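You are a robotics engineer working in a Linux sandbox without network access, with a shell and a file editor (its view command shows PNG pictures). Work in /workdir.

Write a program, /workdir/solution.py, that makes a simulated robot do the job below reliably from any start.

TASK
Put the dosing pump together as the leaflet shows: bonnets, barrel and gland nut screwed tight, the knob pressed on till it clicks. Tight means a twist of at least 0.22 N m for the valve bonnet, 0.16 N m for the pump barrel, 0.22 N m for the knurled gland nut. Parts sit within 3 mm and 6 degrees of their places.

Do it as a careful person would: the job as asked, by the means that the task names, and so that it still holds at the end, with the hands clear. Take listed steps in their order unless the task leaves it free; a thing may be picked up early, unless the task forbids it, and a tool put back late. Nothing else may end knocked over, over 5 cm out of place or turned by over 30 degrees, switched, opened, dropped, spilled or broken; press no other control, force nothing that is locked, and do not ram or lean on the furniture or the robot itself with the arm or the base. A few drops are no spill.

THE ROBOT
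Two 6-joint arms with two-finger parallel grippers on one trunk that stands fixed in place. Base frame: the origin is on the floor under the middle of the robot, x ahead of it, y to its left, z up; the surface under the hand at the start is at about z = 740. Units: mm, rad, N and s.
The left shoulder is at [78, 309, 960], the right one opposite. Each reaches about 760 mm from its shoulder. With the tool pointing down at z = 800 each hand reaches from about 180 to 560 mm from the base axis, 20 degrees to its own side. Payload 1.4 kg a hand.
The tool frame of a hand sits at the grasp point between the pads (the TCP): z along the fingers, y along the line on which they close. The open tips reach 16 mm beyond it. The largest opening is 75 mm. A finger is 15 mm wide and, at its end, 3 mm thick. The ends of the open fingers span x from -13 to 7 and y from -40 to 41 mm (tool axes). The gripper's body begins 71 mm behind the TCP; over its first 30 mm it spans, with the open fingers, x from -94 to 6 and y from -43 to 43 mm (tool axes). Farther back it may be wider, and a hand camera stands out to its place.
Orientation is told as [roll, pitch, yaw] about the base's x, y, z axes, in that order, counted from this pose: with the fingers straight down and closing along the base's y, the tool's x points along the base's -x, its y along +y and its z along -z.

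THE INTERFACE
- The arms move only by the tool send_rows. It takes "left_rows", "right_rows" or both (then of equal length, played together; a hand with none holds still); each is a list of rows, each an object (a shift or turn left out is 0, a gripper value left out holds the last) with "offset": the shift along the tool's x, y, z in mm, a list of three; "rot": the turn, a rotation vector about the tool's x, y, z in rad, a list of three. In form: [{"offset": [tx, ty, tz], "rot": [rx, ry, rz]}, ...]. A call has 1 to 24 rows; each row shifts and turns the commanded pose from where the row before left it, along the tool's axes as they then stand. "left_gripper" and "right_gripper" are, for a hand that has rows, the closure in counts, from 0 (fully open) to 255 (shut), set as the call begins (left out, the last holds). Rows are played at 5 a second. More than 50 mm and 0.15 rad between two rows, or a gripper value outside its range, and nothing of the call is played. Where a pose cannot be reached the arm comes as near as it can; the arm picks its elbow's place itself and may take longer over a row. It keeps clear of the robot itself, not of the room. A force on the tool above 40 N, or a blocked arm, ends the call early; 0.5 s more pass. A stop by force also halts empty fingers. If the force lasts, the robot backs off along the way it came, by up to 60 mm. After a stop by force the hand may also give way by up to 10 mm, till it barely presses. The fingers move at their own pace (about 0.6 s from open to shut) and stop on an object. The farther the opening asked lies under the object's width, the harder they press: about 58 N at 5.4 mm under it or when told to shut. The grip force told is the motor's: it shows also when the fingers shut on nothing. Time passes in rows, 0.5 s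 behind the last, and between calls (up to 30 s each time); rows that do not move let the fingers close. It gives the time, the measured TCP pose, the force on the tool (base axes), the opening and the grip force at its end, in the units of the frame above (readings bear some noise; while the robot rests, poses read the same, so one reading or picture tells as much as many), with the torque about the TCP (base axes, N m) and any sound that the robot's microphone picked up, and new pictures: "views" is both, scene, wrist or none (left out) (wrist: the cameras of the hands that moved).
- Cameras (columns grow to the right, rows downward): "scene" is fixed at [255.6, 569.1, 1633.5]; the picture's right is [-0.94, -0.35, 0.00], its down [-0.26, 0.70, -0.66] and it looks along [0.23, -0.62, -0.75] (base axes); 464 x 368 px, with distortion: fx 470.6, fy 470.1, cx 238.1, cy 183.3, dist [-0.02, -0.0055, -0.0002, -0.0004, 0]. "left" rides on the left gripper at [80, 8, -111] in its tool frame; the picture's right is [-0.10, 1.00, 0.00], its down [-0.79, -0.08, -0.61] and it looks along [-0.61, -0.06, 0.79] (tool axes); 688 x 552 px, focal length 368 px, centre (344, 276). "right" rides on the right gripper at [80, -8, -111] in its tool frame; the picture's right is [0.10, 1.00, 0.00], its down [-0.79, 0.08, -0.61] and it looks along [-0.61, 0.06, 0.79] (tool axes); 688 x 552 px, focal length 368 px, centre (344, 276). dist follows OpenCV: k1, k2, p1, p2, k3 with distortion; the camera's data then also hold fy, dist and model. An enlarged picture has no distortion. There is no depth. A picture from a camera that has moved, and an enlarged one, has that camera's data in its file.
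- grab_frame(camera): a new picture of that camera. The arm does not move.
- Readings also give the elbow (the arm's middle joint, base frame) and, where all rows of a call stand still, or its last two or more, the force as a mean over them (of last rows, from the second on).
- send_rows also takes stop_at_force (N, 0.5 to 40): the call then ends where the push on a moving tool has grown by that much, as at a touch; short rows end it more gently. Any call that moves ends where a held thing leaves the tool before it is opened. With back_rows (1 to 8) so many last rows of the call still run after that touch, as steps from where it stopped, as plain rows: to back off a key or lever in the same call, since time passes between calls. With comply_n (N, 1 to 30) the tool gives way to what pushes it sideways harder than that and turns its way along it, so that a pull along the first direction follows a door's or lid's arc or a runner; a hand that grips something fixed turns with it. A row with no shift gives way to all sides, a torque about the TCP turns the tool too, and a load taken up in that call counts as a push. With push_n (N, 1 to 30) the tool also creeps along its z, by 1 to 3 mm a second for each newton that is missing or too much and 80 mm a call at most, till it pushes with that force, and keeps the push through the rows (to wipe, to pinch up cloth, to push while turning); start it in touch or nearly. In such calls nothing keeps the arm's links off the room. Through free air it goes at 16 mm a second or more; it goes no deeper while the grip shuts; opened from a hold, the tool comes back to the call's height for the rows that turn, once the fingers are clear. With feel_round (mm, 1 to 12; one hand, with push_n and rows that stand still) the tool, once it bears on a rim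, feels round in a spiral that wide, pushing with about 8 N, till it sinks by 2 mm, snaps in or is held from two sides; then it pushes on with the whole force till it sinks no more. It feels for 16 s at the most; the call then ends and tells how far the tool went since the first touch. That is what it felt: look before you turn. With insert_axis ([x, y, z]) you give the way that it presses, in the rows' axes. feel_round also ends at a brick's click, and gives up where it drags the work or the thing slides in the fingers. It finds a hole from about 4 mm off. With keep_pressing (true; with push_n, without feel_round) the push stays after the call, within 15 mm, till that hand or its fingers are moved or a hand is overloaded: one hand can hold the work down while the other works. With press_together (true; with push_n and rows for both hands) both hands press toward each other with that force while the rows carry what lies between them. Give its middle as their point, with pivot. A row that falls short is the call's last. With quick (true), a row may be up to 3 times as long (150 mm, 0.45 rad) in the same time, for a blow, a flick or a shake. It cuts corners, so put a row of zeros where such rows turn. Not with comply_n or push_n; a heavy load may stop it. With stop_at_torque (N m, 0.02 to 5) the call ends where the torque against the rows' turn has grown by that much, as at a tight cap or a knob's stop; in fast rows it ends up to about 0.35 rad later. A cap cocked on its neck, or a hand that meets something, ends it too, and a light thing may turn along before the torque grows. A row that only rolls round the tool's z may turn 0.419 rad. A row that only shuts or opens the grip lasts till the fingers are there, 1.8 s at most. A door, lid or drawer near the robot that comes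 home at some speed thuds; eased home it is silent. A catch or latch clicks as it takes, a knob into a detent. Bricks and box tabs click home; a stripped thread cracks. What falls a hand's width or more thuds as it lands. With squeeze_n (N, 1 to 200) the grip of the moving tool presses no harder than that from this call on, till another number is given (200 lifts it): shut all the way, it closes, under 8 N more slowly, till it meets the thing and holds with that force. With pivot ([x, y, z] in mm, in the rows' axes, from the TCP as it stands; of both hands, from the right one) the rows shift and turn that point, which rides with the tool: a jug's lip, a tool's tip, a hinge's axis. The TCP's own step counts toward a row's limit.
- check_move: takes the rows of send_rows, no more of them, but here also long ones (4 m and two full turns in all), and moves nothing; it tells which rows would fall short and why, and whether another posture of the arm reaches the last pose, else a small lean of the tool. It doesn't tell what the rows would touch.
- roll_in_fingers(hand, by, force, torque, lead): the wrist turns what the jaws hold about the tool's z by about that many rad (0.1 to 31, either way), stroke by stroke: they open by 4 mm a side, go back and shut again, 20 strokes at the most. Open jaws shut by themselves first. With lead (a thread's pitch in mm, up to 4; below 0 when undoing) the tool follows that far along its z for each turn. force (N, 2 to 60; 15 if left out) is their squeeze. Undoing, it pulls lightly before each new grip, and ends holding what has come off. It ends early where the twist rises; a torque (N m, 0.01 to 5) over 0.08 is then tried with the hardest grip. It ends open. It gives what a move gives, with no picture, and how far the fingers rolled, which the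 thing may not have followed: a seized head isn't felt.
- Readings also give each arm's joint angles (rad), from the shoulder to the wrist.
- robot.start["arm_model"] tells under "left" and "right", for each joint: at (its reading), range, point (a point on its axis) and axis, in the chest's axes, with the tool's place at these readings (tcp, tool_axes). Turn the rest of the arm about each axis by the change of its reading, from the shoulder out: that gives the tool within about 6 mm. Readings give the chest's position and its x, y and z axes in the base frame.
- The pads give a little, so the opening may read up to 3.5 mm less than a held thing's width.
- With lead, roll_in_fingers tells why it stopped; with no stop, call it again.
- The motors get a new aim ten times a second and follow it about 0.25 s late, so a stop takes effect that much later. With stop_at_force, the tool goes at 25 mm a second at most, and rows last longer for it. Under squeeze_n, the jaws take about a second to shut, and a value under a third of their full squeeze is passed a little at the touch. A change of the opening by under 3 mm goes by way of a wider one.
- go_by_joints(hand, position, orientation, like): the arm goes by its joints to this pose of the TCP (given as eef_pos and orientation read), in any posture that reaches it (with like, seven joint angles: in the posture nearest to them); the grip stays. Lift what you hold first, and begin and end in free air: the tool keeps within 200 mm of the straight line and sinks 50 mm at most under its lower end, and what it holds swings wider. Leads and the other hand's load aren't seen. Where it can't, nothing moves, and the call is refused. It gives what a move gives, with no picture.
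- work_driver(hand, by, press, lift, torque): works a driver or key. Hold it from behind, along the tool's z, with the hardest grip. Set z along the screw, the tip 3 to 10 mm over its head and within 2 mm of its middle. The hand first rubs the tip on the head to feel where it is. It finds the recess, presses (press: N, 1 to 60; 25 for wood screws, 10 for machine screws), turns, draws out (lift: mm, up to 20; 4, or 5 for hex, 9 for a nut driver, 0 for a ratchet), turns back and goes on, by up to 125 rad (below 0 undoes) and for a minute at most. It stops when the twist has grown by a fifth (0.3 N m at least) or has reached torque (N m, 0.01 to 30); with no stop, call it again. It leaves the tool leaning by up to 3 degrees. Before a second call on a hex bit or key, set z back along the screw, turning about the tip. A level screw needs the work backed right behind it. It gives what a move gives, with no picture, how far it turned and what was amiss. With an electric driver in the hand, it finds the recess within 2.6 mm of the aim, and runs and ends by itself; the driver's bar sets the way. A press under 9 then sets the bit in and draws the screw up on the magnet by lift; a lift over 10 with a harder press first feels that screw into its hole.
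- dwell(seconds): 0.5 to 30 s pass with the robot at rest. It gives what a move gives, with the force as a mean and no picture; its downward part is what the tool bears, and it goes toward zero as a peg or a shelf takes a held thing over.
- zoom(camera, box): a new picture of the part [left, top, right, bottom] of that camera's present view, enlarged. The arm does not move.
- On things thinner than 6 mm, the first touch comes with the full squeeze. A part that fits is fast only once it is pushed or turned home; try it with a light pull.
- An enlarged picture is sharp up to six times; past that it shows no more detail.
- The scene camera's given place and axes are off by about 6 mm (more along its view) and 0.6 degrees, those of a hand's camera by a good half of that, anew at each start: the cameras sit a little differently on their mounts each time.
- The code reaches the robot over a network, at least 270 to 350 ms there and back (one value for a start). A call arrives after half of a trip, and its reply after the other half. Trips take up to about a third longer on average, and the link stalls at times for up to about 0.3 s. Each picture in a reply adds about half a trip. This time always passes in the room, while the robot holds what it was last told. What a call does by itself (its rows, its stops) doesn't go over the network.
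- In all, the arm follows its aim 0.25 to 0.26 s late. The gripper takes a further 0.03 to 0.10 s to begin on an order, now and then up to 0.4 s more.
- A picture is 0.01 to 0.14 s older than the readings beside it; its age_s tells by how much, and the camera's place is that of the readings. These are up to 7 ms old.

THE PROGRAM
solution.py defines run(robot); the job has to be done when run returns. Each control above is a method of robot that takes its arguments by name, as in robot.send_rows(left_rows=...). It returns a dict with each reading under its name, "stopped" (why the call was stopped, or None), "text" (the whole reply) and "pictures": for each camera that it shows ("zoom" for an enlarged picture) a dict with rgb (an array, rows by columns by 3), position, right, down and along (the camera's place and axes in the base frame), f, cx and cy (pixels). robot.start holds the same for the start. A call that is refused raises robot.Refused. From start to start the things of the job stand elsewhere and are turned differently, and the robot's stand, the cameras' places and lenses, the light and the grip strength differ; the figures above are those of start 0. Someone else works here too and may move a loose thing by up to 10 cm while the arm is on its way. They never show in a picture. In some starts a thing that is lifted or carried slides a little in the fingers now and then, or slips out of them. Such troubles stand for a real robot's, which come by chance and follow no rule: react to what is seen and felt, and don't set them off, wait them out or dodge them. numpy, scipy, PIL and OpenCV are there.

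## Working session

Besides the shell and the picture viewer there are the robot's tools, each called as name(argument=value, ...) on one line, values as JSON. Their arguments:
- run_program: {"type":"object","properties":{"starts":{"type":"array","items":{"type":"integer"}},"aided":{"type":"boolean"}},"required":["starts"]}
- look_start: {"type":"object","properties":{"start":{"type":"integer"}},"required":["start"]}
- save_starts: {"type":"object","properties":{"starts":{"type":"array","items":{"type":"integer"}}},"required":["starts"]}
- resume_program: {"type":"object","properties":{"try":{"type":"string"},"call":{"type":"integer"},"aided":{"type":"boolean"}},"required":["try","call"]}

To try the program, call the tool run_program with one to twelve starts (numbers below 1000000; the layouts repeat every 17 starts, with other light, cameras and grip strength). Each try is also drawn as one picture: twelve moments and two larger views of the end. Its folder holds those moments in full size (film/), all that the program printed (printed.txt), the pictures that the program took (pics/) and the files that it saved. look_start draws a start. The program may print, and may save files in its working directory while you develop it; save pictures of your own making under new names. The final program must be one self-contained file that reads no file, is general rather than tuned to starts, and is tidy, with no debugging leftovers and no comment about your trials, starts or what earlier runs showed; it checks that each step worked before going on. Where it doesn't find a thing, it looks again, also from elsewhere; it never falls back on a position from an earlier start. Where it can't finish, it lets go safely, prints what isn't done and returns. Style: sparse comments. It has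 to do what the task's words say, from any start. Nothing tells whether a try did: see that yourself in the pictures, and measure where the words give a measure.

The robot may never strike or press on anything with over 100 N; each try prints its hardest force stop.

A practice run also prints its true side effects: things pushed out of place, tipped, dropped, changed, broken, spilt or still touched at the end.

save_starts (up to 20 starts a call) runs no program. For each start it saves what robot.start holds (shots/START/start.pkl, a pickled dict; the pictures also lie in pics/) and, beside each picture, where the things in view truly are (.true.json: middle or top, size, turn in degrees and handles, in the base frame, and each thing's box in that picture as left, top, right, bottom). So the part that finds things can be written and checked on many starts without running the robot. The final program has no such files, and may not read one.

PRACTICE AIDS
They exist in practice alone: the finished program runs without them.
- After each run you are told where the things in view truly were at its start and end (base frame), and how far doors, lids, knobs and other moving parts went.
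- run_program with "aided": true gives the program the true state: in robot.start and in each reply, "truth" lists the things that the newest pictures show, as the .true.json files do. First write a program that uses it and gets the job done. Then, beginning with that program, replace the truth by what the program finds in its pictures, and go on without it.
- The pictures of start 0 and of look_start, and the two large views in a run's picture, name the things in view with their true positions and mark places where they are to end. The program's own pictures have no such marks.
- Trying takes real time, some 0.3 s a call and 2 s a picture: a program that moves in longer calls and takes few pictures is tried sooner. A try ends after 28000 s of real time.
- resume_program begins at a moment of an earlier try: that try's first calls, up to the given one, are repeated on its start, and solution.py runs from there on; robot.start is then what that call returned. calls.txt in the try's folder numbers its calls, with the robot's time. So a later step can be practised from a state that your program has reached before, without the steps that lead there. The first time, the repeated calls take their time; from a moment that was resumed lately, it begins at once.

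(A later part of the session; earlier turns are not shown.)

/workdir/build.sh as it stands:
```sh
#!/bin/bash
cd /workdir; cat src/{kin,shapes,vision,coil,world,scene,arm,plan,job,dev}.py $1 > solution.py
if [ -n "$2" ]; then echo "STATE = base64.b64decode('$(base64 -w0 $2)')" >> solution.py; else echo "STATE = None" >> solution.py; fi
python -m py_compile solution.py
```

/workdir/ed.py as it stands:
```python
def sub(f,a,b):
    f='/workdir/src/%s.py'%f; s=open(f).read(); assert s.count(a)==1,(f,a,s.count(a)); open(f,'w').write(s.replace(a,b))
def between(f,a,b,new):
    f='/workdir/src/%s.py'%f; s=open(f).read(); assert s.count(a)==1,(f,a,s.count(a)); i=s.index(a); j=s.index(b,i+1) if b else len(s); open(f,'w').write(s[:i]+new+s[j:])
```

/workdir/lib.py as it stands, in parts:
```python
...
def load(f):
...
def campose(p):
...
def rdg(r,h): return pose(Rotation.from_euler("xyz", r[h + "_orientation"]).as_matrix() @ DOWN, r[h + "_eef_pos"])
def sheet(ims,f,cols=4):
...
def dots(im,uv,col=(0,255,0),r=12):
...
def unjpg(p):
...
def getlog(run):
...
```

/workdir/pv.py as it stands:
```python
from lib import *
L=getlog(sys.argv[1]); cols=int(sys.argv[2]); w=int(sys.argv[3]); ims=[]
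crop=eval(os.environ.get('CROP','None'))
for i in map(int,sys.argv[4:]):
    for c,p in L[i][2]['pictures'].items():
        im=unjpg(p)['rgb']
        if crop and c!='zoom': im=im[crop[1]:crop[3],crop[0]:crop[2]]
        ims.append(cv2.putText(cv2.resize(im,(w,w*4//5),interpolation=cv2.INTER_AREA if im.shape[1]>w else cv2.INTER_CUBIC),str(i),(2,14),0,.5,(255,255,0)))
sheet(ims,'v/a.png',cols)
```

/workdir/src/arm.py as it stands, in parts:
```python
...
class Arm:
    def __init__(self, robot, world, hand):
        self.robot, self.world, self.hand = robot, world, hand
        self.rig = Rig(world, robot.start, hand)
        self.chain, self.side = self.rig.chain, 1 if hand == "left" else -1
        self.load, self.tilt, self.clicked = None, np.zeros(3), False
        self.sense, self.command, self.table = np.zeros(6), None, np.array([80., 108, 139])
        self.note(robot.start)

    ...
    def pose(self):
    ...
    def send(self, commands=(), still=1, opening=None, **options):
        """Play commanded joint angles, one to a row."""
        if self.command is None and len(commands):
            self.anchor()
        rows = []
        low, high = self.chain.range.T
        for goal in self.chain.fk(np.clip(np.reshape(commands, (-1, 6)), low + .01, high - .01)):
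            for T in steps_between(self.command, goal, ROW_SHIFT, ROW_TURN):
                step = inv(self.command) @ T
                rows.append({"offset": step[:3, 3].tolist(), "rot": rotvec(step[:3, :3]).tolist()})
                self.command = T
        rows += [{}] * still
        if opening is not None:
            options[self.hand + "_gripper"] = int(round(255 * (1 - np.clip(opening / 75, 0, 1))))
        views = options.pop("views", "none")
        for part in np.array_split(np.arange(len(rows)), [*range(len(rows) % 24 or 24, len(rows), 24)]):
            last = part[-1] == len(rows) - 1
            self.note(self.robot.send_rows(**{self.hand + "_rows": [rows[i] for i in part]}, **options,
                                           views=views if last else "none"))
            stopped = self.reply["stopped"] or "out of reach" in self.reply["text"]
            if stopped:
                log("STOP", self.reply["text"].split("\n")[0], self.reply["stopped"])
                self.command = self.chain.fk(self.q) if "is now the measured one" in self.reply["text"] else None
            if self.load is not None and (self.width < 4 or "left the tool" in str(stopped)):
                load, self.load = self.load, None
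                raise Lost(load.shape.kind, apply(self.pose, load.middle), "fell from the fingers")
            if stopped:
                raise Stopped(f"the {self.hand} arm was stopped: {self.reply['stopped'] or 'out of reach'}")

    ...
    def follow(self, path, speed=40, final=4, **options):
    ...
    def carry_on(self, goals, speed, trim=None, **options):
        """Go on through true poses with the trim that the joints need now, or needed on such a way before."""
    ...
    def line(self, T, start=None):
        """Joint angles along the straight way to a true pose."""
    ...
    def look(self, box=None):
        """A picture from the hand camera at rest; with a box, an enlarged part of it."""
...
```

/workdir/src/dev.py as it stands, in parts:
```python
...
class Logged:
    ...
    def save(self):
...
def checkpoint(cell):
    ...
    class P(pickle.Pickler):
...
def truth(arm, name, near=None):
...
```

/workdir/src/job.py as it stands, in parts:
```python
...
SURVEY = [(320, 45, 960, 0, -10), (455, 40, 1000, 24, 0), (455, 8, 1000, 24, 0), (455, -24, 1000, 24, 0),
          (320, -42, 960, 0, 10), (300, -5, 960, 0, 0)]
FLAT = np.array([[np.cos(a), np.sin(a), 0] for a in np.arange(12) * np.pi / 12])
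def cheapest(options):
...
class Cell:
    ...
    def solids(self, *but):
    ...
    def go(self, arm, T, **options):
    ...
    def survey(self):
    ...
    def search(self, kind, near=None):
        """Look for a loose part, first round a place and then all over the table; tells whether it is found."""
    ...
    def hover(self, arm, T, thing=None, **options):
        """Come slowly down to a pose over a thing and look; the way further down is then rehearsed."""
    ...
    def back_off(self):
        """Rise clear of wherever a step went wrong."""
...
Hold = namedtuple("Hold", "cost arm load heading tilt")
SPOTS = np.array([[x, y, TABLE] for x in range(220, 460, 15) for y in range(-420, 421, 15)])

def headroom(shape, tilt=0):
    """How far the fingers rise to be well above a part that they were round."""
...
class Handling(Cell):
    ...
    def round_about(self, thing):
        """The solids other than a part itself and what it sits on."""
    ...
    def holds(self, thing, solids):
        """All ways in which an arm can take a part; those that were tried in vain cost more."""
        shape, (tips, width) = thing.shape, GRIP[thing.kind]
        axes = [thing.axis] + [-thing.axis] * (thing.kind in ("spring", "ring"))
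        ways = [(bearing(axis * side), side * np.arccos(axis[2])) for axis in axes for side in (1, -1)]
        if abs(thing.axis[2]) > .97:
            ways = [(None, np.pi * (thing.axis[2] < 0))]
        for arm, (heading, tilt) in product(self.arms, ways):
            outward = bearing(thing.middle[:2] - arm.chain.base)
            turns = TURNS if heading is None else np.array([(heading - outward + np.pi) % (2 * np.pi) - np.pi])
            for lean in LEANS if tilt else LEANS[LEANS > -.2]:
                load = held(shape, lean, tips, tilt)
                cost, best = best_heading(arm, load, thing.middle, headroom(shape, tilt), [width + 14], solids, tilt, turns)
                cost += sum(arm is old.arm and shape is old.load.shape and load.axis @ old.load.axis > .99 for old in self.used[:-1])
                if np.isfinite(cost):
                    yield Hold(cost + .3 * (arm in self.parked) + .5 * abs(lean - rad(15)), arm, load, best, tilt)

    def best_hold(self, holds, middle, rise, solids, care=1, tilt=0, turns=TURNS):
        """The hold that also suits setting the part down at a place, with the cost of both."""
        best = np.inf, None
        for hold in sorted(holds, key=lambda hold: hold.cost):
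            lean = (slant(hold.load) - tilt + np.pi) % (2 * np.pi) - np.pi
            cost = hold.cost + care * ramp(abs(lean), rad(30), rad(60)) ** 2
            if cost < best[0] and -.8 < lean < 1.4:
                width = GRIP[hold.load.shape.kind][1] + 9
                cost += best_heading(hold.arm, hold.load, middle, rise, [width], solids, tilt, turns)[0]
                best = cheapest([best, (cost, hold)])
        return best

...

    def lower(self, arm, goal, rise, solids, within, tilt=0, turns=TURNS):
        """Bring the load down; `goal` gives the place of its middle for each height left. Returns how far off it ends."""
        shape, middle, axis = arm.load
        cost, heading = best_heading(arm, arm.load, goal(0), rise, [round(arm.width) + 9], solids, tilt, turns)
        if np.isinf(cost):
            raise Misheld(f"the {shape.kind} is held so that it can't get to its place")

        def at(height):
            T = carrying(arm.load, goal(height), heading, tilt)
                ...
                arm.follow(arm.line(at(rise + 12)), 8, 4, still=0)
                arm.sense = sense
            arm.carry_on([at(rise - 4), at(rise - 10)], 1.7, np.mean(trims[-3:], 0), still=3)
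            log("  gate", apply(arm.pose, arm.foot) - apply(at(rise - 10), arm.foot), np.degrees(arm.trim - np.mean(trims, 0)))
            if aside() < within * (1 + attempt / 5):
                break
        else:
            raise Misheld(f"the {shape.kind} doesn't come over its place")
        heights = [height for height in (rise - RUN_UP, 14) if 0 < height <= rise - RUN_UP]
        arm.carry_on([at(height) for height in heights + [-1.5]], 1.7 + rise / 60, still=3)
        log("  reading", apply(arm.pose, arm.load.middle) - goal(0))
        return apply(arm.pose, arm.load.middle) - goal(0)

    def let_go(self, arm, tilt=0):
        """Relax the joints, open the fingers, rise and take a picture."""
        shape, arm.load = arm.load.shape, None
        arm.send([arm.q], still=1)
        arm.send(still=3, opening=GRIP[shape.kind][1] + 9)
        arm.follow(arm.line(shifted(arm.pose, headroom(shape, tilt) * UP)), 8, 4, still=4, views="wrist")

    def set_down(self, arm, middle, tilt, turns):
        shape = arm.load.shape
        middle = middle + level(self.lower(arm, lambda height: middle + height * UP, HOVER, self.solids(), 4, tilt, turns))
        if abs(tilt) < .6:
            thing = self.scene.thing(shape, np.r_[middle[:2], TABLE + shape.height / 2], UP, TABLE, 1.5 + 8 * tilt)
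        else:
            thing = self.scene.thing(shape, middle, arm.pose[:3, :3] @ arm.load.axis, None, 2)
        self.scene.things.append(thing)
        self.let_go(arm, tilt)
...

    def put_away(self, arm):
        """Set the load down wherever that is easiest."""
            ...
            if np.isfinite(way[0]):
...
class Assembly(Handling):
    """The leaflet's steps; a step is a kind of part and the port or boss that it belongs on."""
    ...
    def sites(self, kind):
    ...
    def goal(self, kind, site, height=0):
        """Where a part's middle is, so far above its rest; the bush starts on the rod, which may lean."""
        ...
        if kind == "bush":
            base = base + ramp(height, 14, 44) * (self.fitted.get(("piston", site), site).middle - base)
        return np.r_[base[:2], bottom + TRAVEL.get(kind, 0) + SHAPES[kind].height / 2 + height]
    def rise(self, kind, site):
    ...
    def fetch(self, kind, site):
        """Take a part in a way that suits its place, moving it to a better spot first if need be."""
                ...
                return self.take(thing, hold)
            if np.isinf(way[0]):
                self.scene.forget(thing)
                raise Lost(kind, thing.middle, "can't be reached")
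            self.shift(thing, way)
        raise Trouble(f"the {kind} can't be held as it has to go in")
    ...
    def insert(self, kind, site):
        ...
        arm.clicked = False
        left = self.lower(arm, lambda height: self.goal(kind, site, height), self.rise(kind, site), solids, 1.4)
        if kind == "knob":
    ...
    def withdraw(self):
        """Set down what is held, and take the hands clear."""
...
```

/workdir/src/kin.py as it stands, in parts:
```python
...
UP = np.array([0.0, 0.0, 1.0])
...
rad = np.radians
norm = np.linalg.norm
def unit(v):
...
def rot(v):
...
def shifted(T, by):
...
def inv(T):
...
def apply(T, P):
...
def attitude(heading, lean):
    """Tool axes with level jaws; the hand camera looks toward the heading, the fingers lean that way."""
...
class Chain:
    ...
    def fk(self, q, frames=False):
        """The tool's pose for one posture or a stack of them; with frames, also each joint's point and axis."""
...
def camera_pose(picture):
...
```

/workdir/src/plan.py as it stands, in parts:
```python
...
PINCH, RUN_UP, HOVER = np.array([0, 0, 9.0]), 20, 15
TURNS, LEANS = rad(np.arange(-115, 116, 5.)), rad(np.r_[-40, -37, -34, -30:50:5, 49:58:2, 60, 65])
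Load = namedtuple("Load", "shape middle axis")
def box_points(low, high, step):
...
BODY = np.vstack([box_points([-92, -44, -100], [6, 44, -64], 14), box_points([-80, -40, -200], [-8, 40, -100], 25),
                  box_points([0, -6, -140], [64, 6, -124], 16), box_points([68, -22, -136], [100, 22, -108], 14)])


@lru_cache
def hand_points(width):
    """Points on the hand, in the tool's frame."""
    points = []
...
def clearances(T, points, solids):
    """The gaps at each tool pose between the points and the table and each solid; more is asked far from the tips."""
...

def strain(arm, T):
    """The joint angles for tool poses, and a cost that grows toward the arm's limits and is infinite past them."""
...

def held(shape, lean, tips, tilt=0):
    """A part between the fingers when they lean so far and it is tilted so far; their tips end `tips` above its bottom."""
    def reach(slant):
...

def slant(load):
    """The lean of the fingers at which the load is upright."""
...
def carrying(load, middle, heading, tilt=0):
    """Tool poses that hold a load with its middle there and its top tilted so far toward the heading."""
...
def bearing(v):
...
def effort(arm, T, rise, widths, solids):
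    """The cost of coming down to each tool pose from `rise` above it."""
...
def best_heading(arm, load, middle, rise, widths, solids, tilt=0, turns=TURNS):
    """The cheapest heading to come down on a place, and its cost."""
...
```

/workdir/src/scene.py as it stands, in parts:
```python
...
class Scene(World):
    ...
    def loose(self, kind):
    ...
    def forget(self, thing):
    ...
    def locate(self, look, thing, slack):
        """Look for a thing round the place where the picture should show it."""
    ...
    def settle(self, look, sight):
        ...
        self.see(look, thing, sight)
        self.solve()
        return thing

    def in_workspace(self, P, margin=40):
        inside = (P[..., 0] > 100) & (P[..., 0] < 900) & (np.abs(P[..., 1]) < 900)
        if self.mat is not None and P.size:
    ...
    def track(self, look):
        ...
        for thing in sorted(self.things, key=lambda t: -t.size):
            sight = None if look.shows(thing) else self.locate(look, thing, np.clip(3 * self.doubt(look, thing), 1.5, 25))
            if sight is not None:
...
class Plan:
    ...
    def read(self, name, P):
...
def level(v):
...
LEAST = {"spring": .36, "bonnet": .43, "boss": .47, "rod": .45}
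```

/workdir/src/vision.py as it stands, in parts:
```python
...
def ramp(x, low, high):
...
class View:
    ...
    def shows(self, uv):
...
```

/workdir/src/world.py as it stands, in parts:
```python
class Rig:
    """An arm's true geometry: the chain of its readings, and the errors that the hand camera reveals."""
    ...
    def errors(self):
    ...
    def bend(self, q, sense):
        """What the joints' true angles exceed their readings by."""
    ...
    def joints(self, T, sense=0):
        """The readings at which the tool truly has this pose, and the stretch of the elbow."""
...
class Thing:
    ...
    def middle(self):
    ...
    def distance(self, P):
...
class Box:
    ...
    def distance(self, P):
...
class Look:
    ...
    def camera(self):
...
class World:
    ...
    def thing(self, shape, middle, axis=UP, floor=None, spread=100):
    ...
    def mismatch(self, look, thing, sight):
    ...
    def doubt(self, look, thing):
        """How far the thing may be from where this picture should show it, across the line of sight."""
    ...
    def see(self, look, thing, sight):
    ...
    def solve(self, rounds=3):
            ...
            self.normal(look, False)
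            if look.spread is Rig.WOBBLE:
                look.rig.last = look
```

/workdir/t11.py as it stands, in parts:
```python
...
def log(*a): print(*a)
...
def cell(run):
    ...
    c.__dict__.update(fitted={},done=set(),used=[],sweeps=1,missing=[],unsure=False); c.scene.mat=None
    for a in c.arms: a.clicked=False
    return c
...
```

```bash
cd /workdir && mkdir -p bak/src_ctx6 && cp src/*.py bak/src_ctx6/
python - <<'E'
from ed import *
between('plan','def strain(arm, T):','def held(','''def body_gap(arm, q):
    """How far the hand is from the beam that the arms stand on and from the arm's own foot."""
    def outside(*d):
        return norm(np.maximum(d, 0), axis=0) + np.minimum(np.max(d, 0), 0) - BALLS[:, 3]

    x, y, z = np.moveaxis(apply(arm.chain.fk(q), BALLS[:, :3]), -1, 0)
    foot = np.hypot(x - arm.chain.base[0], y - arm.chain.base[1])
    return np.minimum(outside(x - 162, np.abs(y) - 435, z - 848), outside(foot - 60, z - 1010)).min(-1)


def strain(arm, T):
    """The joint angles for tool poses, and a cost that grows toward the arm's limits and is infinite past them."""
    q, stretch = arm.rig.joints(T)
    low, high = arm.chain.range.T
    true = q + np.maximum(arm.rig.bend(q, 0), 0)
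    room, gap = np.degrees(np.minimum(q - low, high - true).min(-1)), body_gap(arm, q)
    stretch = np.maximum(stretch, np.cos((q[..., 2] - arm.chain.zero[2]) / 2))
    cost = 3 * ramp(stretch, .9, .995) ** 2 + 2 * ramp(room, 10, 1.5) ** 2 + 4 * ramp(gap, 35, 0) ** 2
    cost += ramp(abs(q[..., 4] - np.pi / 2), .3, 1.3) + sum(5 * ramp(norm(q - barred, axis=-1), .4, .1) for barred in arm.barred)
    return q, np.where((room > 1.5) & (stretch < .995) & (gap > 0), cost, np.inf)


''')
sub('plan','''

@lru_cache''','''
# The hand as the robot sees it when it keeps clear of itself: middles and radii.
BALLS = np.array([[-21, 0, -16.5, 47], [-38, 0, -68, 71], [-44, 0, -166, 38], [90, 0, -112, 19]])


@lru_cache''')
sub('arm','self.load, self.tilt, self.clicked = None, np.zeros(3), False','self.load, self.tilt, self.clicked, self.barred = None, np.zeros(3), False, []')
sub('arm','''            if stopped:
                log("STOP", self.reply["text"].split("\\n")[0], self.reply["stopped"])
''','''            if stopped:
                log("STOP", self.reply["stopped"], [line for line in self.reply["text"].split("\\n") if "reach" in line])
                self.barred += [self.q] * (not self.reply["stopped"])
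''')
sub('job','(320, -42, 960, 0, 10), (300, -5, 960, 0, 0)]','(320, -42, 960, 0, 10), (280, -5, 940, -18, 0)]')
sub('scene','inside = (P[..., 0] > 100)','inside = (P[..., 0] > 155)')
between('scene','''            sight = None if look.shows(thing) else self.locate(''','''        self.solve()

    def in_plain_view''','''            slack = np.clip(3 * self.doubt(look, thing), 5 if thing.loose and thing.kind != "spring" else 1.5, 25)
            sight = None if look.shows(thing) else self.locate(look, thing, slack)
            if sight is None:
                continue
            off = norm(np.cross(unit(sight.middle), apply(inv(look.camera), thing.middle)))
            spare = sight.score - LEAST.get(thing.kind, .5) + .04 - .2 * ramp(off, 1, 7)
            log("      track", thing.kind, sight.score, round(self.mismatch(look, thing, sight)), sight.middle - apply(inv(look.camera), thing.middle))
            if spare > .1 and thing.loose and not look.sights and self.mismatch(look, thing, sight) > 30 and look.spread is Rig.WOBBLE:
                look.spread = 3 * Rig.WOBBLE
            if spare > 0 and self.mismatch(look, thing, sight) < 60:
                self.see(look, thing, sight)
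                if thing.axis is not UP:
                    thing.axis = look.camera[:3, :3] @ sight.axis
''')
sub('world','if look.spread is Rig.WOBBLE:','if look.spread is not Rig.STRAINED:')

between('job','''        heights = [height for height in (rise - RUN_UP, 14)''','''    def let_go''','''        heights = [rise - RUN_UP] * int(rise > RUN_UP)
        if rise > RUN_UP + 24:
            arm.carry_on([at(rise - RUN_UP), at(23)], 1.7 + rise / 60, still=2)
            log("  halfway", apply(arm.pose, arm.foot) - apply(at(23), arm.foot))
            heights = [17]
        trim, aim = arm.trim, np.zeros(3)
        for _ in range(tries):
            arm.carry_on([shifted(at(height), aim) for height in heights + [-1.5]], 2, trim, still=3)
            left = apply(arm.pose, arm.load.middle) - goal(0)
            log("  reading", left)
            if not 4 < left[2] < 18:
                break
            heights, aim = [left[2] + 8, left[2] + 3], aim - .6 * level(left)
        return left

''')
sub('job','def lower(self, arm, goal, rise, solids, within, tilt=0, turns=TURNS):','def lower(self, arm, goal, rise, solids, within, tries, tilt=0, turns=TURNS):')
sub('job','HOVER, self.solids(), 4, tilt, turns))','HOVER, self.solids(), 4, 1, tilt, turns))')
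sub('job','self.rise(kind, site), solids, 1.4)','self.rise(kind, site), solids, 1.4, 3)')
sub('job','ramp(height, 14, 44)','ramp(height, 24, 44)')
E
grep -n "def ramp" -A3 src/*.py; sed -n 215,260p src/vision.py; OMP_NUM_THREADS=1 sed -i 's/for a in c.arms: a.clicked=False/for a in c.arms: a.clicked=False; a.barred=[]/' t11.py; OMP_NUM_THREADS=1 python t12.py
```

```text
src/vision.py:10:def ramp(x, low, high):
src/vision.py-11-    return np.clip((x - low) / (high - low), 0, 1)
src/vision.py-12-
src/vision.py-13-

# Sections of a finger: tool z, near and far tool x, thickness.
FINGER = np.array([(15, 6, -6, 3), (0, 7, -18, 4.6), (-20, 7, -34, 8), (-36, 7, -46, 14.5), (-52, 8, -60, 24),
                   (-70, 8, -70, 24)])


def finger_edges(width):
    near, far = np.array([5.8, 0, 14.9]), np.array([-5.85, 0, 14.9])
    lines = [(near + [0, 2.9, 0], [7, 4.55, 0], 20), (near, near + [0, 2.9, 0], 4), (near, far, 12),
             (far, [-25.6, 0, -10], 30)]
    E = np.vstack([np.c_[np.linspace(a, b, n + 4)[2:-2] + [0, width / 2, 0], np.tile(unit(np.subtract(b, a)), (n, 1))]
                   for a, b, n in lines])
    E = np.vstack([E, E * [1, -1, 1, 1, -1, 1]])
    return E[:, :3], E[:, 3:]


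def mask_fingers(view, tool, width, margin):
    """Mark the gripper in the view; `tool` is the tool's pose in the camera's frame."""
    hulls = [[(x, y, z) for x in (8, -60) for y in (-70, 70) for z in (-62, -75)]]
    for side in (1, -1):
        for pair in zip(FINGER, FINGER[1:]):
            hulls.append([(x, side * (width / 2 + y), z) for z, *xs, thick in pair for x in xs for y in (0, thick)])
    mask = np.zeros_like(view.free)
    for hull in hulls:
        cv2.fillConvexPoly(mask, cv2.convexHull(np.int32(view.pixel(apply(tool, hull)))), 1)
    mask[int(max(0, view.pixel(apply(tool, [8, 0, -62]))[1])):] = 1
    grow = int(margin * view.f / 140) * 2 + 1
    return 1 - cv2.dilate(mask, np.ones((grow, grow)))


def fit_fingers(view, tool, width):
    """The tool's pose in the camera's frame, as the open fingers show it; and how well they matched."""
    P, D = finger_edges(width)
    small = view.reduced(140, 1.5)
    grid = np.arange(-9, 9.1, .6)
    shifts = np.stack(np.meshgrid(grid, grid, np.arange(-12, 13, 3.)), -1).reshape(-1, 1, 3)
    Q, way = apply(tool, P), small.pixel(apply(tool, P + D)) - small.pixel(apply(tool, P))
    way = np.round(np.arctan2(way[:, 1], way[:, 0]) * 8 / np.pi + 4).astype(int) % 8
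    i = np.clip(small.pixel(Q + shifts) + .5, 0, np.array(small.free.shape[::-1]) - 1).astype(int)
    x = np.r_[shifts[small.maps["lines"][way, i[..., 1], i[..., 0]].mean(1).argmax(), 0], 0, 0, 0]
    prior = np.diag(1 / np.r_[3, 3, 5, [.006] * 3] ** 2)
    for reach in (8, 5, 3, 2, 2):
        T = pose(rot(x[3:]), x[:3]) @ tool
        J, miss, weight, score = view.pull(apply(T, P), D @ T[:3, :3].T, np.ones(len(P)), x[:3], reach)
        x = x + robust_step(J, miss, weight, reach, prior, x)[0]
    return pose(rot(x[3:]), x[:3]) @ tool, score
[('boss', [481.0, 4.0]), ('port', [482.0, -74.0]), ('port', [480.0, 82.0]), ('knob', [541.0, -154.0]), ('piston', [605.0, -146.0]), ('seat', [568.0, -83.0]), ('ring', [291.0, -153.0]), ('seat', [302.0, 113.0]), ('poppet', [401.0, 148.0]), ('nut', [453.0, -222.0]), ('bush', [628.0, -9.0]), ('poppet', [539.0, 70.0]), ('bonnet', [327.0, 334.0]), ('bonnet', [736.0, 158.0]), ('barrel', [560.0, -236.0]), ('spring', [418.0, 111.0]), ('spring', [354.0, 139.0])]
[263.97 252.31  74.07] [ 19.97 960.  ] [ -44.1     0.04 -166.24] [  60.2 -300. ] [[-148.  173.]
 [ -88.  118.]
 [   2.  175.]
 [ -88.   88.]
 [   2.  178.]
 [-118.  118.]] [ 0.79  0.3   0.05 -1.4  -0.02 -2.05] [-4.15 -1.12  3.75]
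bush [(35, 634, 630, 8.4), (40, 654, 650, 8.3), (45, 674, 670, 8.3), (50, 690, 690, 8.3), (55, 706, 706, -3.7), (60, 720, 722, -17.2), (65, 732, 736, -30.5)]
poppet [(35, 634, 630, 14.9), (40, 654, 650, 14.8), (45, 674, 670, 14.8), (50, 690, 690, 14.8), (55, 706, 706, 2.8), (60, 720, 722, -10.7), (65, 732, 736, -24.0)]
nut [(35, 634, 630, 13.9), (40, 654, 650, 13.8), (45, 674, 670, 13.8), (50, 690, 690, 13.8), (55, 706, 706, 1.8), (60, 720, 722, -11.7), (65, 732, 736, -25.0)]
piston [(35, 628, 618, 67.9), (40, 650, 640, 67.8), (45, 670, 662, 67.8), (50, 688, 682, 67.8), (55, 706, 700, 55.8), (60, 722, 718, 42.3), (65, 736, 734, 29.0)]
seat [(35, 634, 630, 9.9), (40, 654, 650, 9.8), (45, 674, 670, 9.8), (50, 690, 690, 9.8), (55, 706, 706, -2.2), (60, 720, 722, -15.7), (65, 732, 736, -29.0)]
```

```bash
cd /workdir && export OMP_NUM_THREADS=1 && cat > t13.py <<'E'
import sys; __name__='x'
exec(open('t11.py').read())
c=cell('021_start30'); th=max(c.scene.loose('poppet'),key=lambda t:t.middle[0]); a=c.arms[1]; print(th.middle, norm(th.middle[:2]-a.chain.base), a.rig.errors[18:21], np.degrees(a.rig.errors[:12]))
print(c.scene.leaflet[:3,3], np.degrees(bearing(c.scene.leaflet[:3,0])), apply(inv(c.scene.leaflet),th.middle))
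for lean in range(45,60,2):
    ld=held(th.shape,rad(lean),15); h=bearing(th.middle[:2]-a.chain.base); T=carrying(ld,th.middle,h)
    print(lean,[a.rig.joints(shifted(T,z*UP))[1].round(3) for z in (0,37,57)],[clearances(shifted(T,z*UP),hand_points(33),c.round_about(th)).ravel() for z in (0,37)])
E
python t13.py; python pv.py 021_start30 2 688 58 61
```

```text
[741.29 360.67 754.49] 684.0969126123782 [-0.83 -2.28  0.86] [ 0.08 -0.19  0.45  1.32 -0.22 -1.12  0.    0.28  0.86  5.8   6.51  0.  ]
[734.14  30.62 740.  ] 11.548680558105655 [ 73.08 321.93  14.49]
45 [np.float64(1.007), np.float64(1.011), np.float64(1.015)] [array([14.32, 61.1 , 26.26, 11.26]), array([51.32, 61.48, 63.26, 48.26])]
47 [np.float64(0.993), np.float64(0.996), np.float64(1.0)] [array([14.31, 61.56, 20.88,  5.88]), array([51.31, 62.43, 57.88, 42.88])]
49 [np.float64(0.98), np.float64(0.982), np.float64(0.985)] [array([14.31, 62.02, 15.49,  0.49]), array([51.31, 63.58, 52.49, 37.49])]
51 [np.float64(0.967), np.float64(0.968), np.float64(0.971)] [array([13.09, 62.5 , 10.09, -4.91]), array([50.09, 64.89, 47.09, 32.09])]
53 [np.float64(0.954), np.float64(0.955), np.float64(0.958)] [array([  7.68,  63.13,   4.68, -10.32]), array([44.68, 66.35, 41.68, 26.68])]
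55 [np.float64(0.942), np.float64(0.942), np.float64(0.944)] [array([  2.28,  63.93,  -0.72, -14.07]), array([39.28, 67.93, 36.28, 21.28])]
57 [np.float64(0.931), np.float64(0.93), np.float64(0.932)] [array([ -3.12,  64.9 ,  -6.12, -16.04]), array([33.88, 69.61, 30.88, 15.88])]
59 [np.float64(0.92), np.float64(0.918), np.float64(0.919)] [array([ -8.5 ,  66.  ,  -6.7 , -20.63]), array([28.5 , 71.38, 25.5 , 10.5 ])]
```

View /workdir/v/a.png

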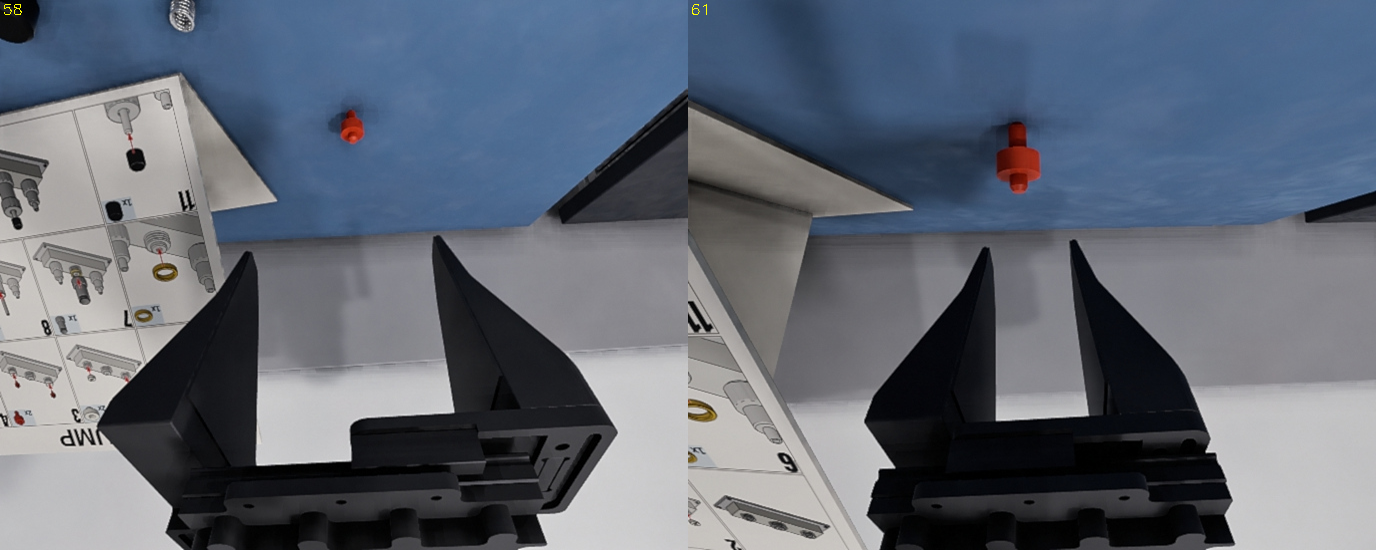

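```bash
cd /workdir && cat > ex15.py <<'E'
def run(robot):
    robot = Logged(robot)
    c = Assembly(robot); arm = c.arms[0]
    S = robot.start["pictures"]["scene"]; C = camera_pose(S)
    for heading, lean in ((0, .5), (.6, .3), (-.6, .9)):
        c.go(arm, pose(attitude(heading, lean), [450, -300, 1000]), still=4, opening=75)
        P = apply(inv(C), apply(arm.chain.fk(arm.q), [70, 0, -115])); uv = P[:2] / P[2] * S["f"] + [S["cx"], S["cy"]]
        robot.zoom(camera="scene", box=[int(v) for v in np.r_[uv - [50, 40], uv + [50, 40]]])
    robot.save()
E
./build.sh ex15.py
```

```text
(no output)
```

run_program(starts=[15], aided=true)

```text
start 15: the program ran to its end; ended at 20 s after 9 calls; force stops 0; side effects: none; picture: runs/025_start15/film.png
truly, at the start (base frame, mm): valve seat middle [690.0, 67.0, 748.0], turned 177.0 degrees; poppet middle [659.0, -3.0, 755.0], turned 8.0 degrees; valve spring middle [494.0, -43.0, 748.0], turned -142.0 degrees; valve seat middle [400.0, -149.0, 748.0], turned 126.0 degrees; poppet middle [365.0, -53.0, 755.0], turned -175.0 degrees; valve spring middle [476.0, -128.0, 748.0], turned -105.0 degrees; seal ring middle [646.0, -187.0, 744.0], turned -156.0 degrees; piston middle [649.0, -400.0, 792.0], turned 70.0 degrees; guide bush middle [752.0, -570.0, 748.0], turned -82.0 degrees; valve bonnet middle [505.0, 239.0, 775.0], turned 0.0 degrees; valve bonnet middle [357.0, -233.0, 775.0], turned 99.0 degrees; pump barrel middle [415.0, -517.0, 780.0], turned 169.0 degrees; knurled gland nut middle [493.0, -492.0, 752.0], turned -96.0 degrees; rod knob middle [540.0, -415.0, 751.0], turned -138.0 degrees
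truly, at the end (base frame, mm): valve spring middle [494.0, -43.0, 748.0], turned -142.0 degrees; valve seat middle [400.0, -149.0, 748.0], turned 126.0 degrees; poppet middle [365.0, -53.0, 755.0], turned -175.0 degrees; valve spring middle [476.0, -128.0, 748.0], turned -105.0 degrees; seal ring middle [646.0, -187.0, 744.0], turned -156.0 degrees; piston middle [649.0, -400.0, 792.0], turned 70.0 degrees; guide bush middle [752.0, -570.0, 748.0], turned -82.0 degrees; valve bonnet middle [505.0, 239.0, 775.0], turned 0.0 degrees; valve bonnet middle [357.0, -233.0, 775.0], turned 99.0 degrees; pump barrel middle [415.0, -517.0, 780.0], turned 169.0 degrees; knurled gland nut middle [493.0, -492.0, 752.0], turned -96.0 degrees; rod knob middle [540.0, -415.0, 751.0], turned -138.0 degrees; leaflet middle [850.0, -274.0, 873.0], turned -92.0 degrees
```

```bash
cd /workdir && export OMP_NUM_THREADS=1 && cat > an18.py <<'E'
import os; os.environ['MODS']='kin shapes vision coil world scene arm plan'
from lib import *
L=getlog('025_start15'); ims=[]
for i,(n,kw,e) in enumerate(L):
    if n=='zoom':
        p=unjpg(e['pictures']['zoom']); im=cv2.resize(p['rgb'],None,fx=1.4,fy=1.4,interpolation=cv2.INTER_CUBIC); im=(255*(im/255.)**.55).astype(np.uint8)
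        T=rdg(L[i-1][2],'right'); C=campose(p)
        def px(P): Q=apply(inv(C),apply(T,np.array(P,float))); return (Q[:,:2]/Q[:,2:]*p['f']+[p['cx'],p['cy']])*1.4
        c=np.array([[x,y,z] for x in (68,100) for y in (-22,22) for z in (-136,-108)]); uv=px(c)
        for a in range(8):
            for b in range(a):
                if (c[a]!=c[b]).sum()==1: cv2.line(im,tuple(uv[a].astype(int)),tuple(uv[b].astype(int)),(0,255,0),1)
        dots(im,px([[80,-8,-111],[0,0,0]]),(255,0,0),40); ims.append(im)
sheet(ims,'v/a.png',3)
E
python an18.py
```

```text
(no output)
```

View /workdir/v/a.png

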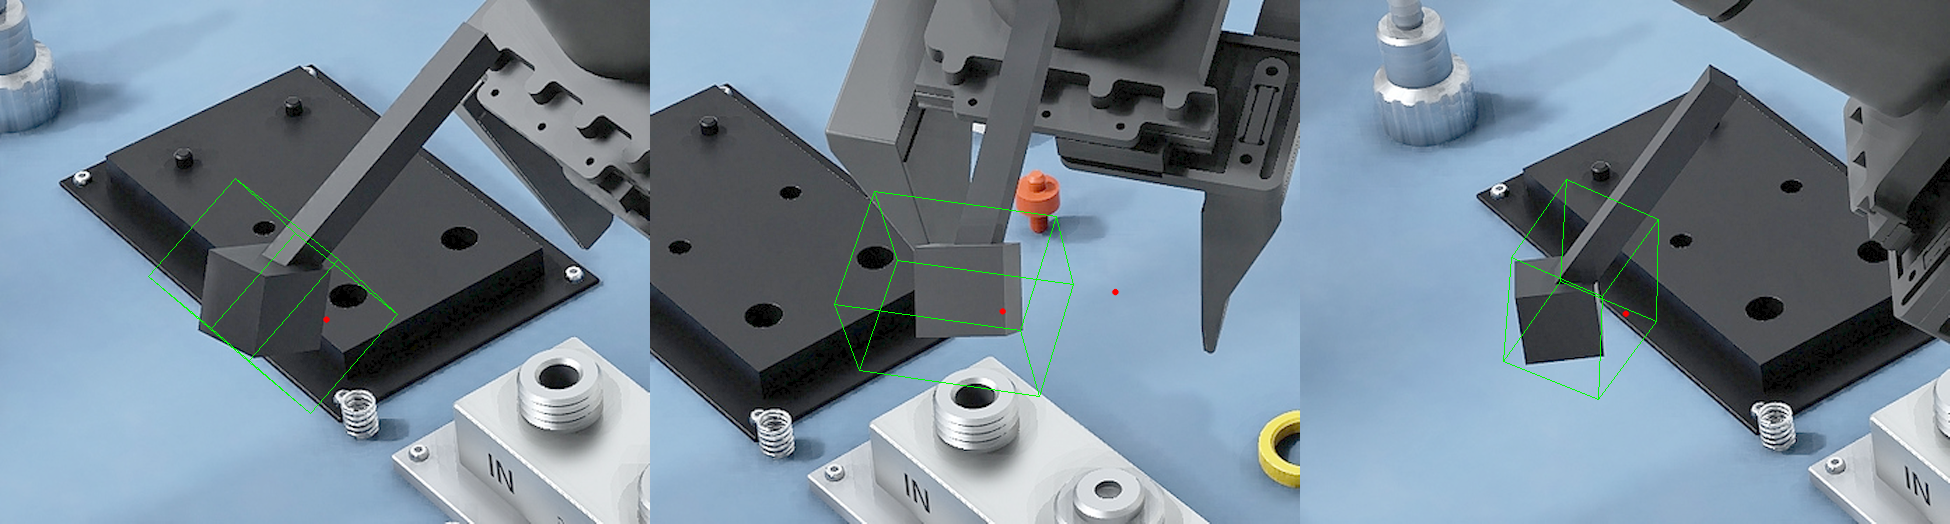

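```bash
cd /workdir && python - <<'E'
from ed import *
sub('plan','''box_points([0, -6, -140], [64, 6, -124], 16), box_points([68, -22, -136], [100, 22, -108], 14)])''',
'''box_points([0, -12, -132], [80, 12, -116], 20),
                  apply(pose(rot([0, -.66, 0]), [80, 0, -111]), box_points([-12, -21, -23], [12, 21, 0], 14))])''')
sub('plan','-30:50:5, 49:58:2, 60, 65]','-30:45:5, 43:60:2, 62, 65]')
sub('plan','''def slant(load):''','''def at_the_tips(load, lean):
    """The same grip, but higher up and with the part further out, for a little more reach."""
    return load._replace(middle=load.middle + np.array([4, 0, -2.5]) @ attitude(0, lean))


def slant(load):''')
between('job','''            for lean in LEANS if tilt else''','''    def best_hold''','''            for lean, far in product(LEANS, (False, True)):
                if far and lean < rad(45):
                    continue
                load = held(shape, lean, tips, tilt)
                load = at_the_tips(load, lean) if far else load
                cost, best = best_heading(arm, load, thing.middle, headroom(shape, tilt), [width + 14], solids, tilt, turns)
                cost += sum(arm is old.arm and shape is old.load.shape and load.axis @ old.load.axis > .99 for old in self.used[:-1])
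                if np.isfinite(cost):
                    yield Hold(cost + 2 * far + .3 * (arm in self.parked) + .5 * abs(lean - rad(15)), arm, load, best, tilt)

''')
sub('job','''    def put_away(self, arm):''','''    def drag(self, thing):
        """Draw a part that is too far off to grip nearer, with a fingertip on it; a hand rolled on its side reaches further."""
        options, top = [], np.r_[thing.middle[:2], thing.top]
        for arm, lean, roll, swerve in product(self.arms, rad(np.arange(44, 72, 2)), rad([-100, -80, 80, 100]), (0, .4, -.4)):
            heading = bearing(top[:2] - arm.chain.base)
            R, tips = attitude(heading, lean) @ rot(roll * UP), hand_points(0)[:12]
            tip = tips[(tips @ R[2]).argmin()]
            T, pull = pose(R, top + [2, 0, 0] @ rot(-heading * UP) - R @ tip), [-DRAG, 0, 0] @ rot(-(heading + swerve) * UP)
            cost = effort(arm, shifted(T, np.outer([0, .5, 1], pull) - 4 * UP), 25, [0], self.solids(thing)).max()
            room = min(solid.distance(thing.middle + np.outer([.5, 1], pull)).min() for solid in self.solids(thing))
            options.append((cost + 2 * lean + abs(swerve) + 9 * ramp(room - thing.shape.radius, 20, 0), arm, T, pull))
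        cost, arm, T, pull = cheapest(options)
        log("drag", thing.kind, cost, arm.hand, T[:3, 2], T[:3, 0], pull)
        if np.isfinite(cost):
            self.hover(arm, shifted(T, 25 * UP), thing, opening=0, squeeze_n=10)
            T = shifted(T, level(thing.middle - top))
            arm.carry_on([shifted(T, 6 * UP)], 3, still=2)
            log("  above", arm.pose[:3, 3] - T[:3, 3], truth(arm, thing.kind))
            arm.carry_on([T, shifted(T, -10 * UP), shifted(T, pull - 10 * UP)], 3, still=2)
            log("  dragged", arm.pose[:3, 3] - T[:3, 3] - pull, arm.reply[arm.hand + "_ft_force"], truth(arm, thing.kind))
            arm.follow(arm.line(shifted(arm.pose, 30 * UP)), 8, 4)

    def put_away(self, arm):''')
sub('job','''            if np.isinf(way[0]):
                self.scene.forget(thing)''','''            if np.isinf(way[0]):
                if thing.shape.height < 2 * thing.shape.radius:
                    self.drag(thing)
                self.scene.forget(thing)''')
sub('job','''SPOTS = np.array(''','''DRAG = 70
SPOTS = np.array(''')
E
cat > ex16.py <<'E'
def run(robot):
    robot = Logged(robot); t0 = time.time()
    try:
        c = Assembly(robot)
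        c.survey()
        log([(t.kind, t.middle.round().tolist()) for t in c.scene.things])
        checkpoint(c)
        far = max((t for t in c.scene.things if t.loose), key=lambda t: min(norm(t.middle[:2] - a.chain.base) for a in c.arms))
        kind = far.kind
        for _ in range(4):
            try:
                c.back_off()
                while c.missing: c.search(*c.missing.pop())
                c.fetch(kind, c.sites(kind)[0]); c.put_away(c.carrier); break
            except Trouble as t:
                log("TROUBLE", t)
                if isinstance(t, Lost): c.missing.append((t.kind, t.place))
        c.withdraw()
    except Exception:
        log(traceback.format_exc())
        print(traceback.format_exc()[-100:])
    finally:
        robot.save()
E
./build.sh ex16.py; OMP_NUM_THREADS=1 python t13.py | cut -c1-250; python - <<'E'
import os; os.environ['MODS']='kin shapes vision coil world scene arm plan'
import sys; sys.path.insert(0,'/workdir')
from lib import *
print(hand_points(0)[:13])
E
```

```text
[741.29 360.67 754.49] 684.0969126123782 [-0.83 -2.28  0.86] [ 0.08 -0.19  0.45  1.32 -0.22 -1.12  0.    0.28  0.86  5.8   6.51  0.  ]
[734.14  30.62 740.  ] 11.548680558105655 [ 73.08 321.93  14.49]
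45 [np.float64(1.007), np.float64(1.011), np.float64(1.015)] [array([14.32, 61.1 , 30.61, 15.69]), array([51.32, 61.48, 67.61, 52.64])]
47 [np.float64(0.993), np.float64(0.996), np.float64(1.0)] [array([14.31, 61.56, 25.61, 10.66]), array([51.31, 62.43, 62.61, 47.62])]
49 [np.float64(0.98), np.float64(0.982), np.float64(0.985)] [array([14.31, 62.02, 20.57,  5.62]), array([51.31, 63.58, 57.57, 42.59])]
51 [np.float64(0.967), np.float64(0.968), np.float64(0.971)] [array([14.3 , 62.5 , 15.52,  0.59]), array([51.3 , 64.89, 52.52, 37.53])]
53 [np.float64(0.954), np.float64(0.955), np.float64(0.958)] [array([13.13, 63.13, 10.13, -4.87]), array([50.13, 66.35, 47.13, 32.13])]
55 [np.float64(0.942), np.float64(0.942), np.float64(0.944)] [array([  7.27,  63.93,   4.27, -10.73]), array([44.27, 67.93, 41.27, 26.27])]
57 [np.float64(0.931), np.float64(0.93), np.float64(0.932)] [array([  1.4,  64.9,  -1.6, -16.6]), array([38.4 , 69.61, 35.4 , 20.4 ])]
59 [np.float64(0.92), np.float64(0.918), np.float64(0.919)] [array([ -4.46,  66.  ,  -7.46, -22.46]), array([32.54, 71.38, 29.54, 14.54])]
[[ 6.    0.   15.  ]
 [ 6.   -0.   15.  ]
 [ 6.    3.   15.  ]
 [ 6.   -3.   15.  ]
 [ 0.    0.   15.  ]
 [ 0.   -0.   15.  ]
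 [ 0.    3.   15.  ]
 [ 0.   -3.   15.  ]
 [-6.    0.   15.  ]
 [-6.   -0.   15.  ]
 [-6.    3.   15.  ]
 [-6.   -3.   15.  ]
 [ 6.27  0.   11.  ]]
```

run_program(starts=[15,14], aided=true)

```text
start 15: the program ran to its end; ended at 314 s after 72 calls; force stops 0; side effects: none; picture: runs/026_start15/film.png
truly, at the start (base frame, mm): valve seat middle [690.0, 67.0, 748.0], turned 177.0 degrees; poppet middle [659.0, -3.0, 755.0], turned 8.0 degrees; valve spring middle [494.0, -43.0, 748.0], turned -142.0 degrees; valve seat middle [400.0, -149.0, 748.0], turned 126.0 degrees; poppet middle [365.0, -53.0, 755.0], turned -175.0 degrees; valve spring middle [476.0, -128.0, 748.0], turned -105.0 degrees; seal ring middle [646.0, -187.0, 744.0], turned -156.0 degrees; piston middle [649.0, -400.0, 792.0], turned 70.0 degrees; guide bush middle [752.0, -570.0, 748.0], turned -82.0 degrees; valve bonnet middle [505.0, 239.0, 775.0], turned 0.0 degrees; valve bonnet middle [357.0, -233.0, 775.0], turned 99.0 degrees; pump barrel middle [415.0, -517.0, 780.0], turned 169.0 degrees; knurled gland nut middle [493.0, -492.0, 752.0], turned -96.0 degrees; rod knob middle [540.0, -415.0, 751.0], turned -138.0 degrees
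truly, at the end (base frame, mm): valve seat middle [690.0, 67.0, 748.0], turned 177.0 degrees; poppet middle [659.0, -3.0, 755.0], turned 8.0 degrees; valve spring middle [494.0, -43.0, 748.0], turned -142.0 degrees; valve spring middle [476.0, -128.0, 748.0], turned -105.0 degrees; seal ring middle [646.0, -187.0, 744.0], turned -156.0 degrees; piston middle [649.0, -400.0, 792.0], turned 70.0 degrees; guide bush middle [379.0, 26.0, 748.0], turned -13.0 degrees; valve bonnet middle [505.0, 239.0, 775.0], turned 0.0 degrees; valve bonnet middle [357.0, -233.0, 775.0], turned 99.0 degrees; pump barrel middle [415.0, -517.0, 780.0], turned 169.0 degrees; knurled gland nut middle [493.0, -492.0, 752.0], turned -96.0 degrees

start 14: the program ran to its end; ended at 230 s after 52 calls; force stops 0; side effects: none; picture: runs/026_start14/film.png
truly, at the start (base frame, mm): valve seat middle [356.0, 237.0, 748.0], turned -20.0 degrees; poppet middle [348.0, 670.0, 755.0], turned 133.0 degrees; valve spring middle [245.0, 342.0, 748.0], turned -8.0 degrees; valve seat middle [438.0, 269.0, 748.0], turned -101.0 degrees; poppet middle [346.0, 472.0, 755.0], turned -30.0 degrees; valve spring middle [351.0, 400.0, 748.0], turned -137.0 degrees; seal ring middle [652.0, 390.0, 744.0], turned 43.0 degrees; piston middle [728.0, 278.0, 792.0], turned -145.0 degrees; guide bush middle [522.0, 509.0, 748.0], turned 64.0 degrees; valve bonnet middle [438.0, 563.0, 775.0], turned 123.0 degrees; valve bonnet middle [281.0, 747.0, 775.0], turned -167.0 degrees; pump barrel middle [502.0, 161.0, 780.0], turned 138.0 degrees; knurled gland nut middle [718.0, 43.0, 752.0], turned -96.0 degrees; rod knob middle [644.0, 197.0, 751.0], turned -83.0 degrees
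truly, at the end (base frame, mm): valve seat middle [356.0, 237.0, 748.0], turned -20.0 degrees; poppet middle [348.0, 670.0, 755.0], turned 133.0 degrees; valve spring middle [245.0, 342.0, 748.0], turned -8.0 degrees; valve seat middle [438.0, 269.0, 748.0], turned -101.0 degrees; poppet middle [346.0, 472.0, 755.0], turned -30.0 degrees; valve spring middle [351.0, 400.0, 748.0], turned -137.0 degrees; seal ring middle [652.0, 390.0, 744.0], turned 43.0 degrees; piston middle [728.0, 278.0, 792.0], turned -145.0 degrees; guide bush middle [522.0, 509.0, 748.0], turned 64.0 degrees; valve bonnet middle [438.0, 563.0, 775.0], turned 123.0 degrees; valve bonnet middle [281.0, 747.0, 775.0], turned -167.0 degrees; pump barrel middle [502.0, 161.0, 780.0], turned 138.0 degrees; knurled gland nut middle [403.0, 183.0, 752.0], turned -64.0 degrees; rod knob middle [644.0, 197.0, 751.0], turned -83.0 degrees; leaflet middle [596.0, 656.0, 873.0], turned -42.0 degrees
```

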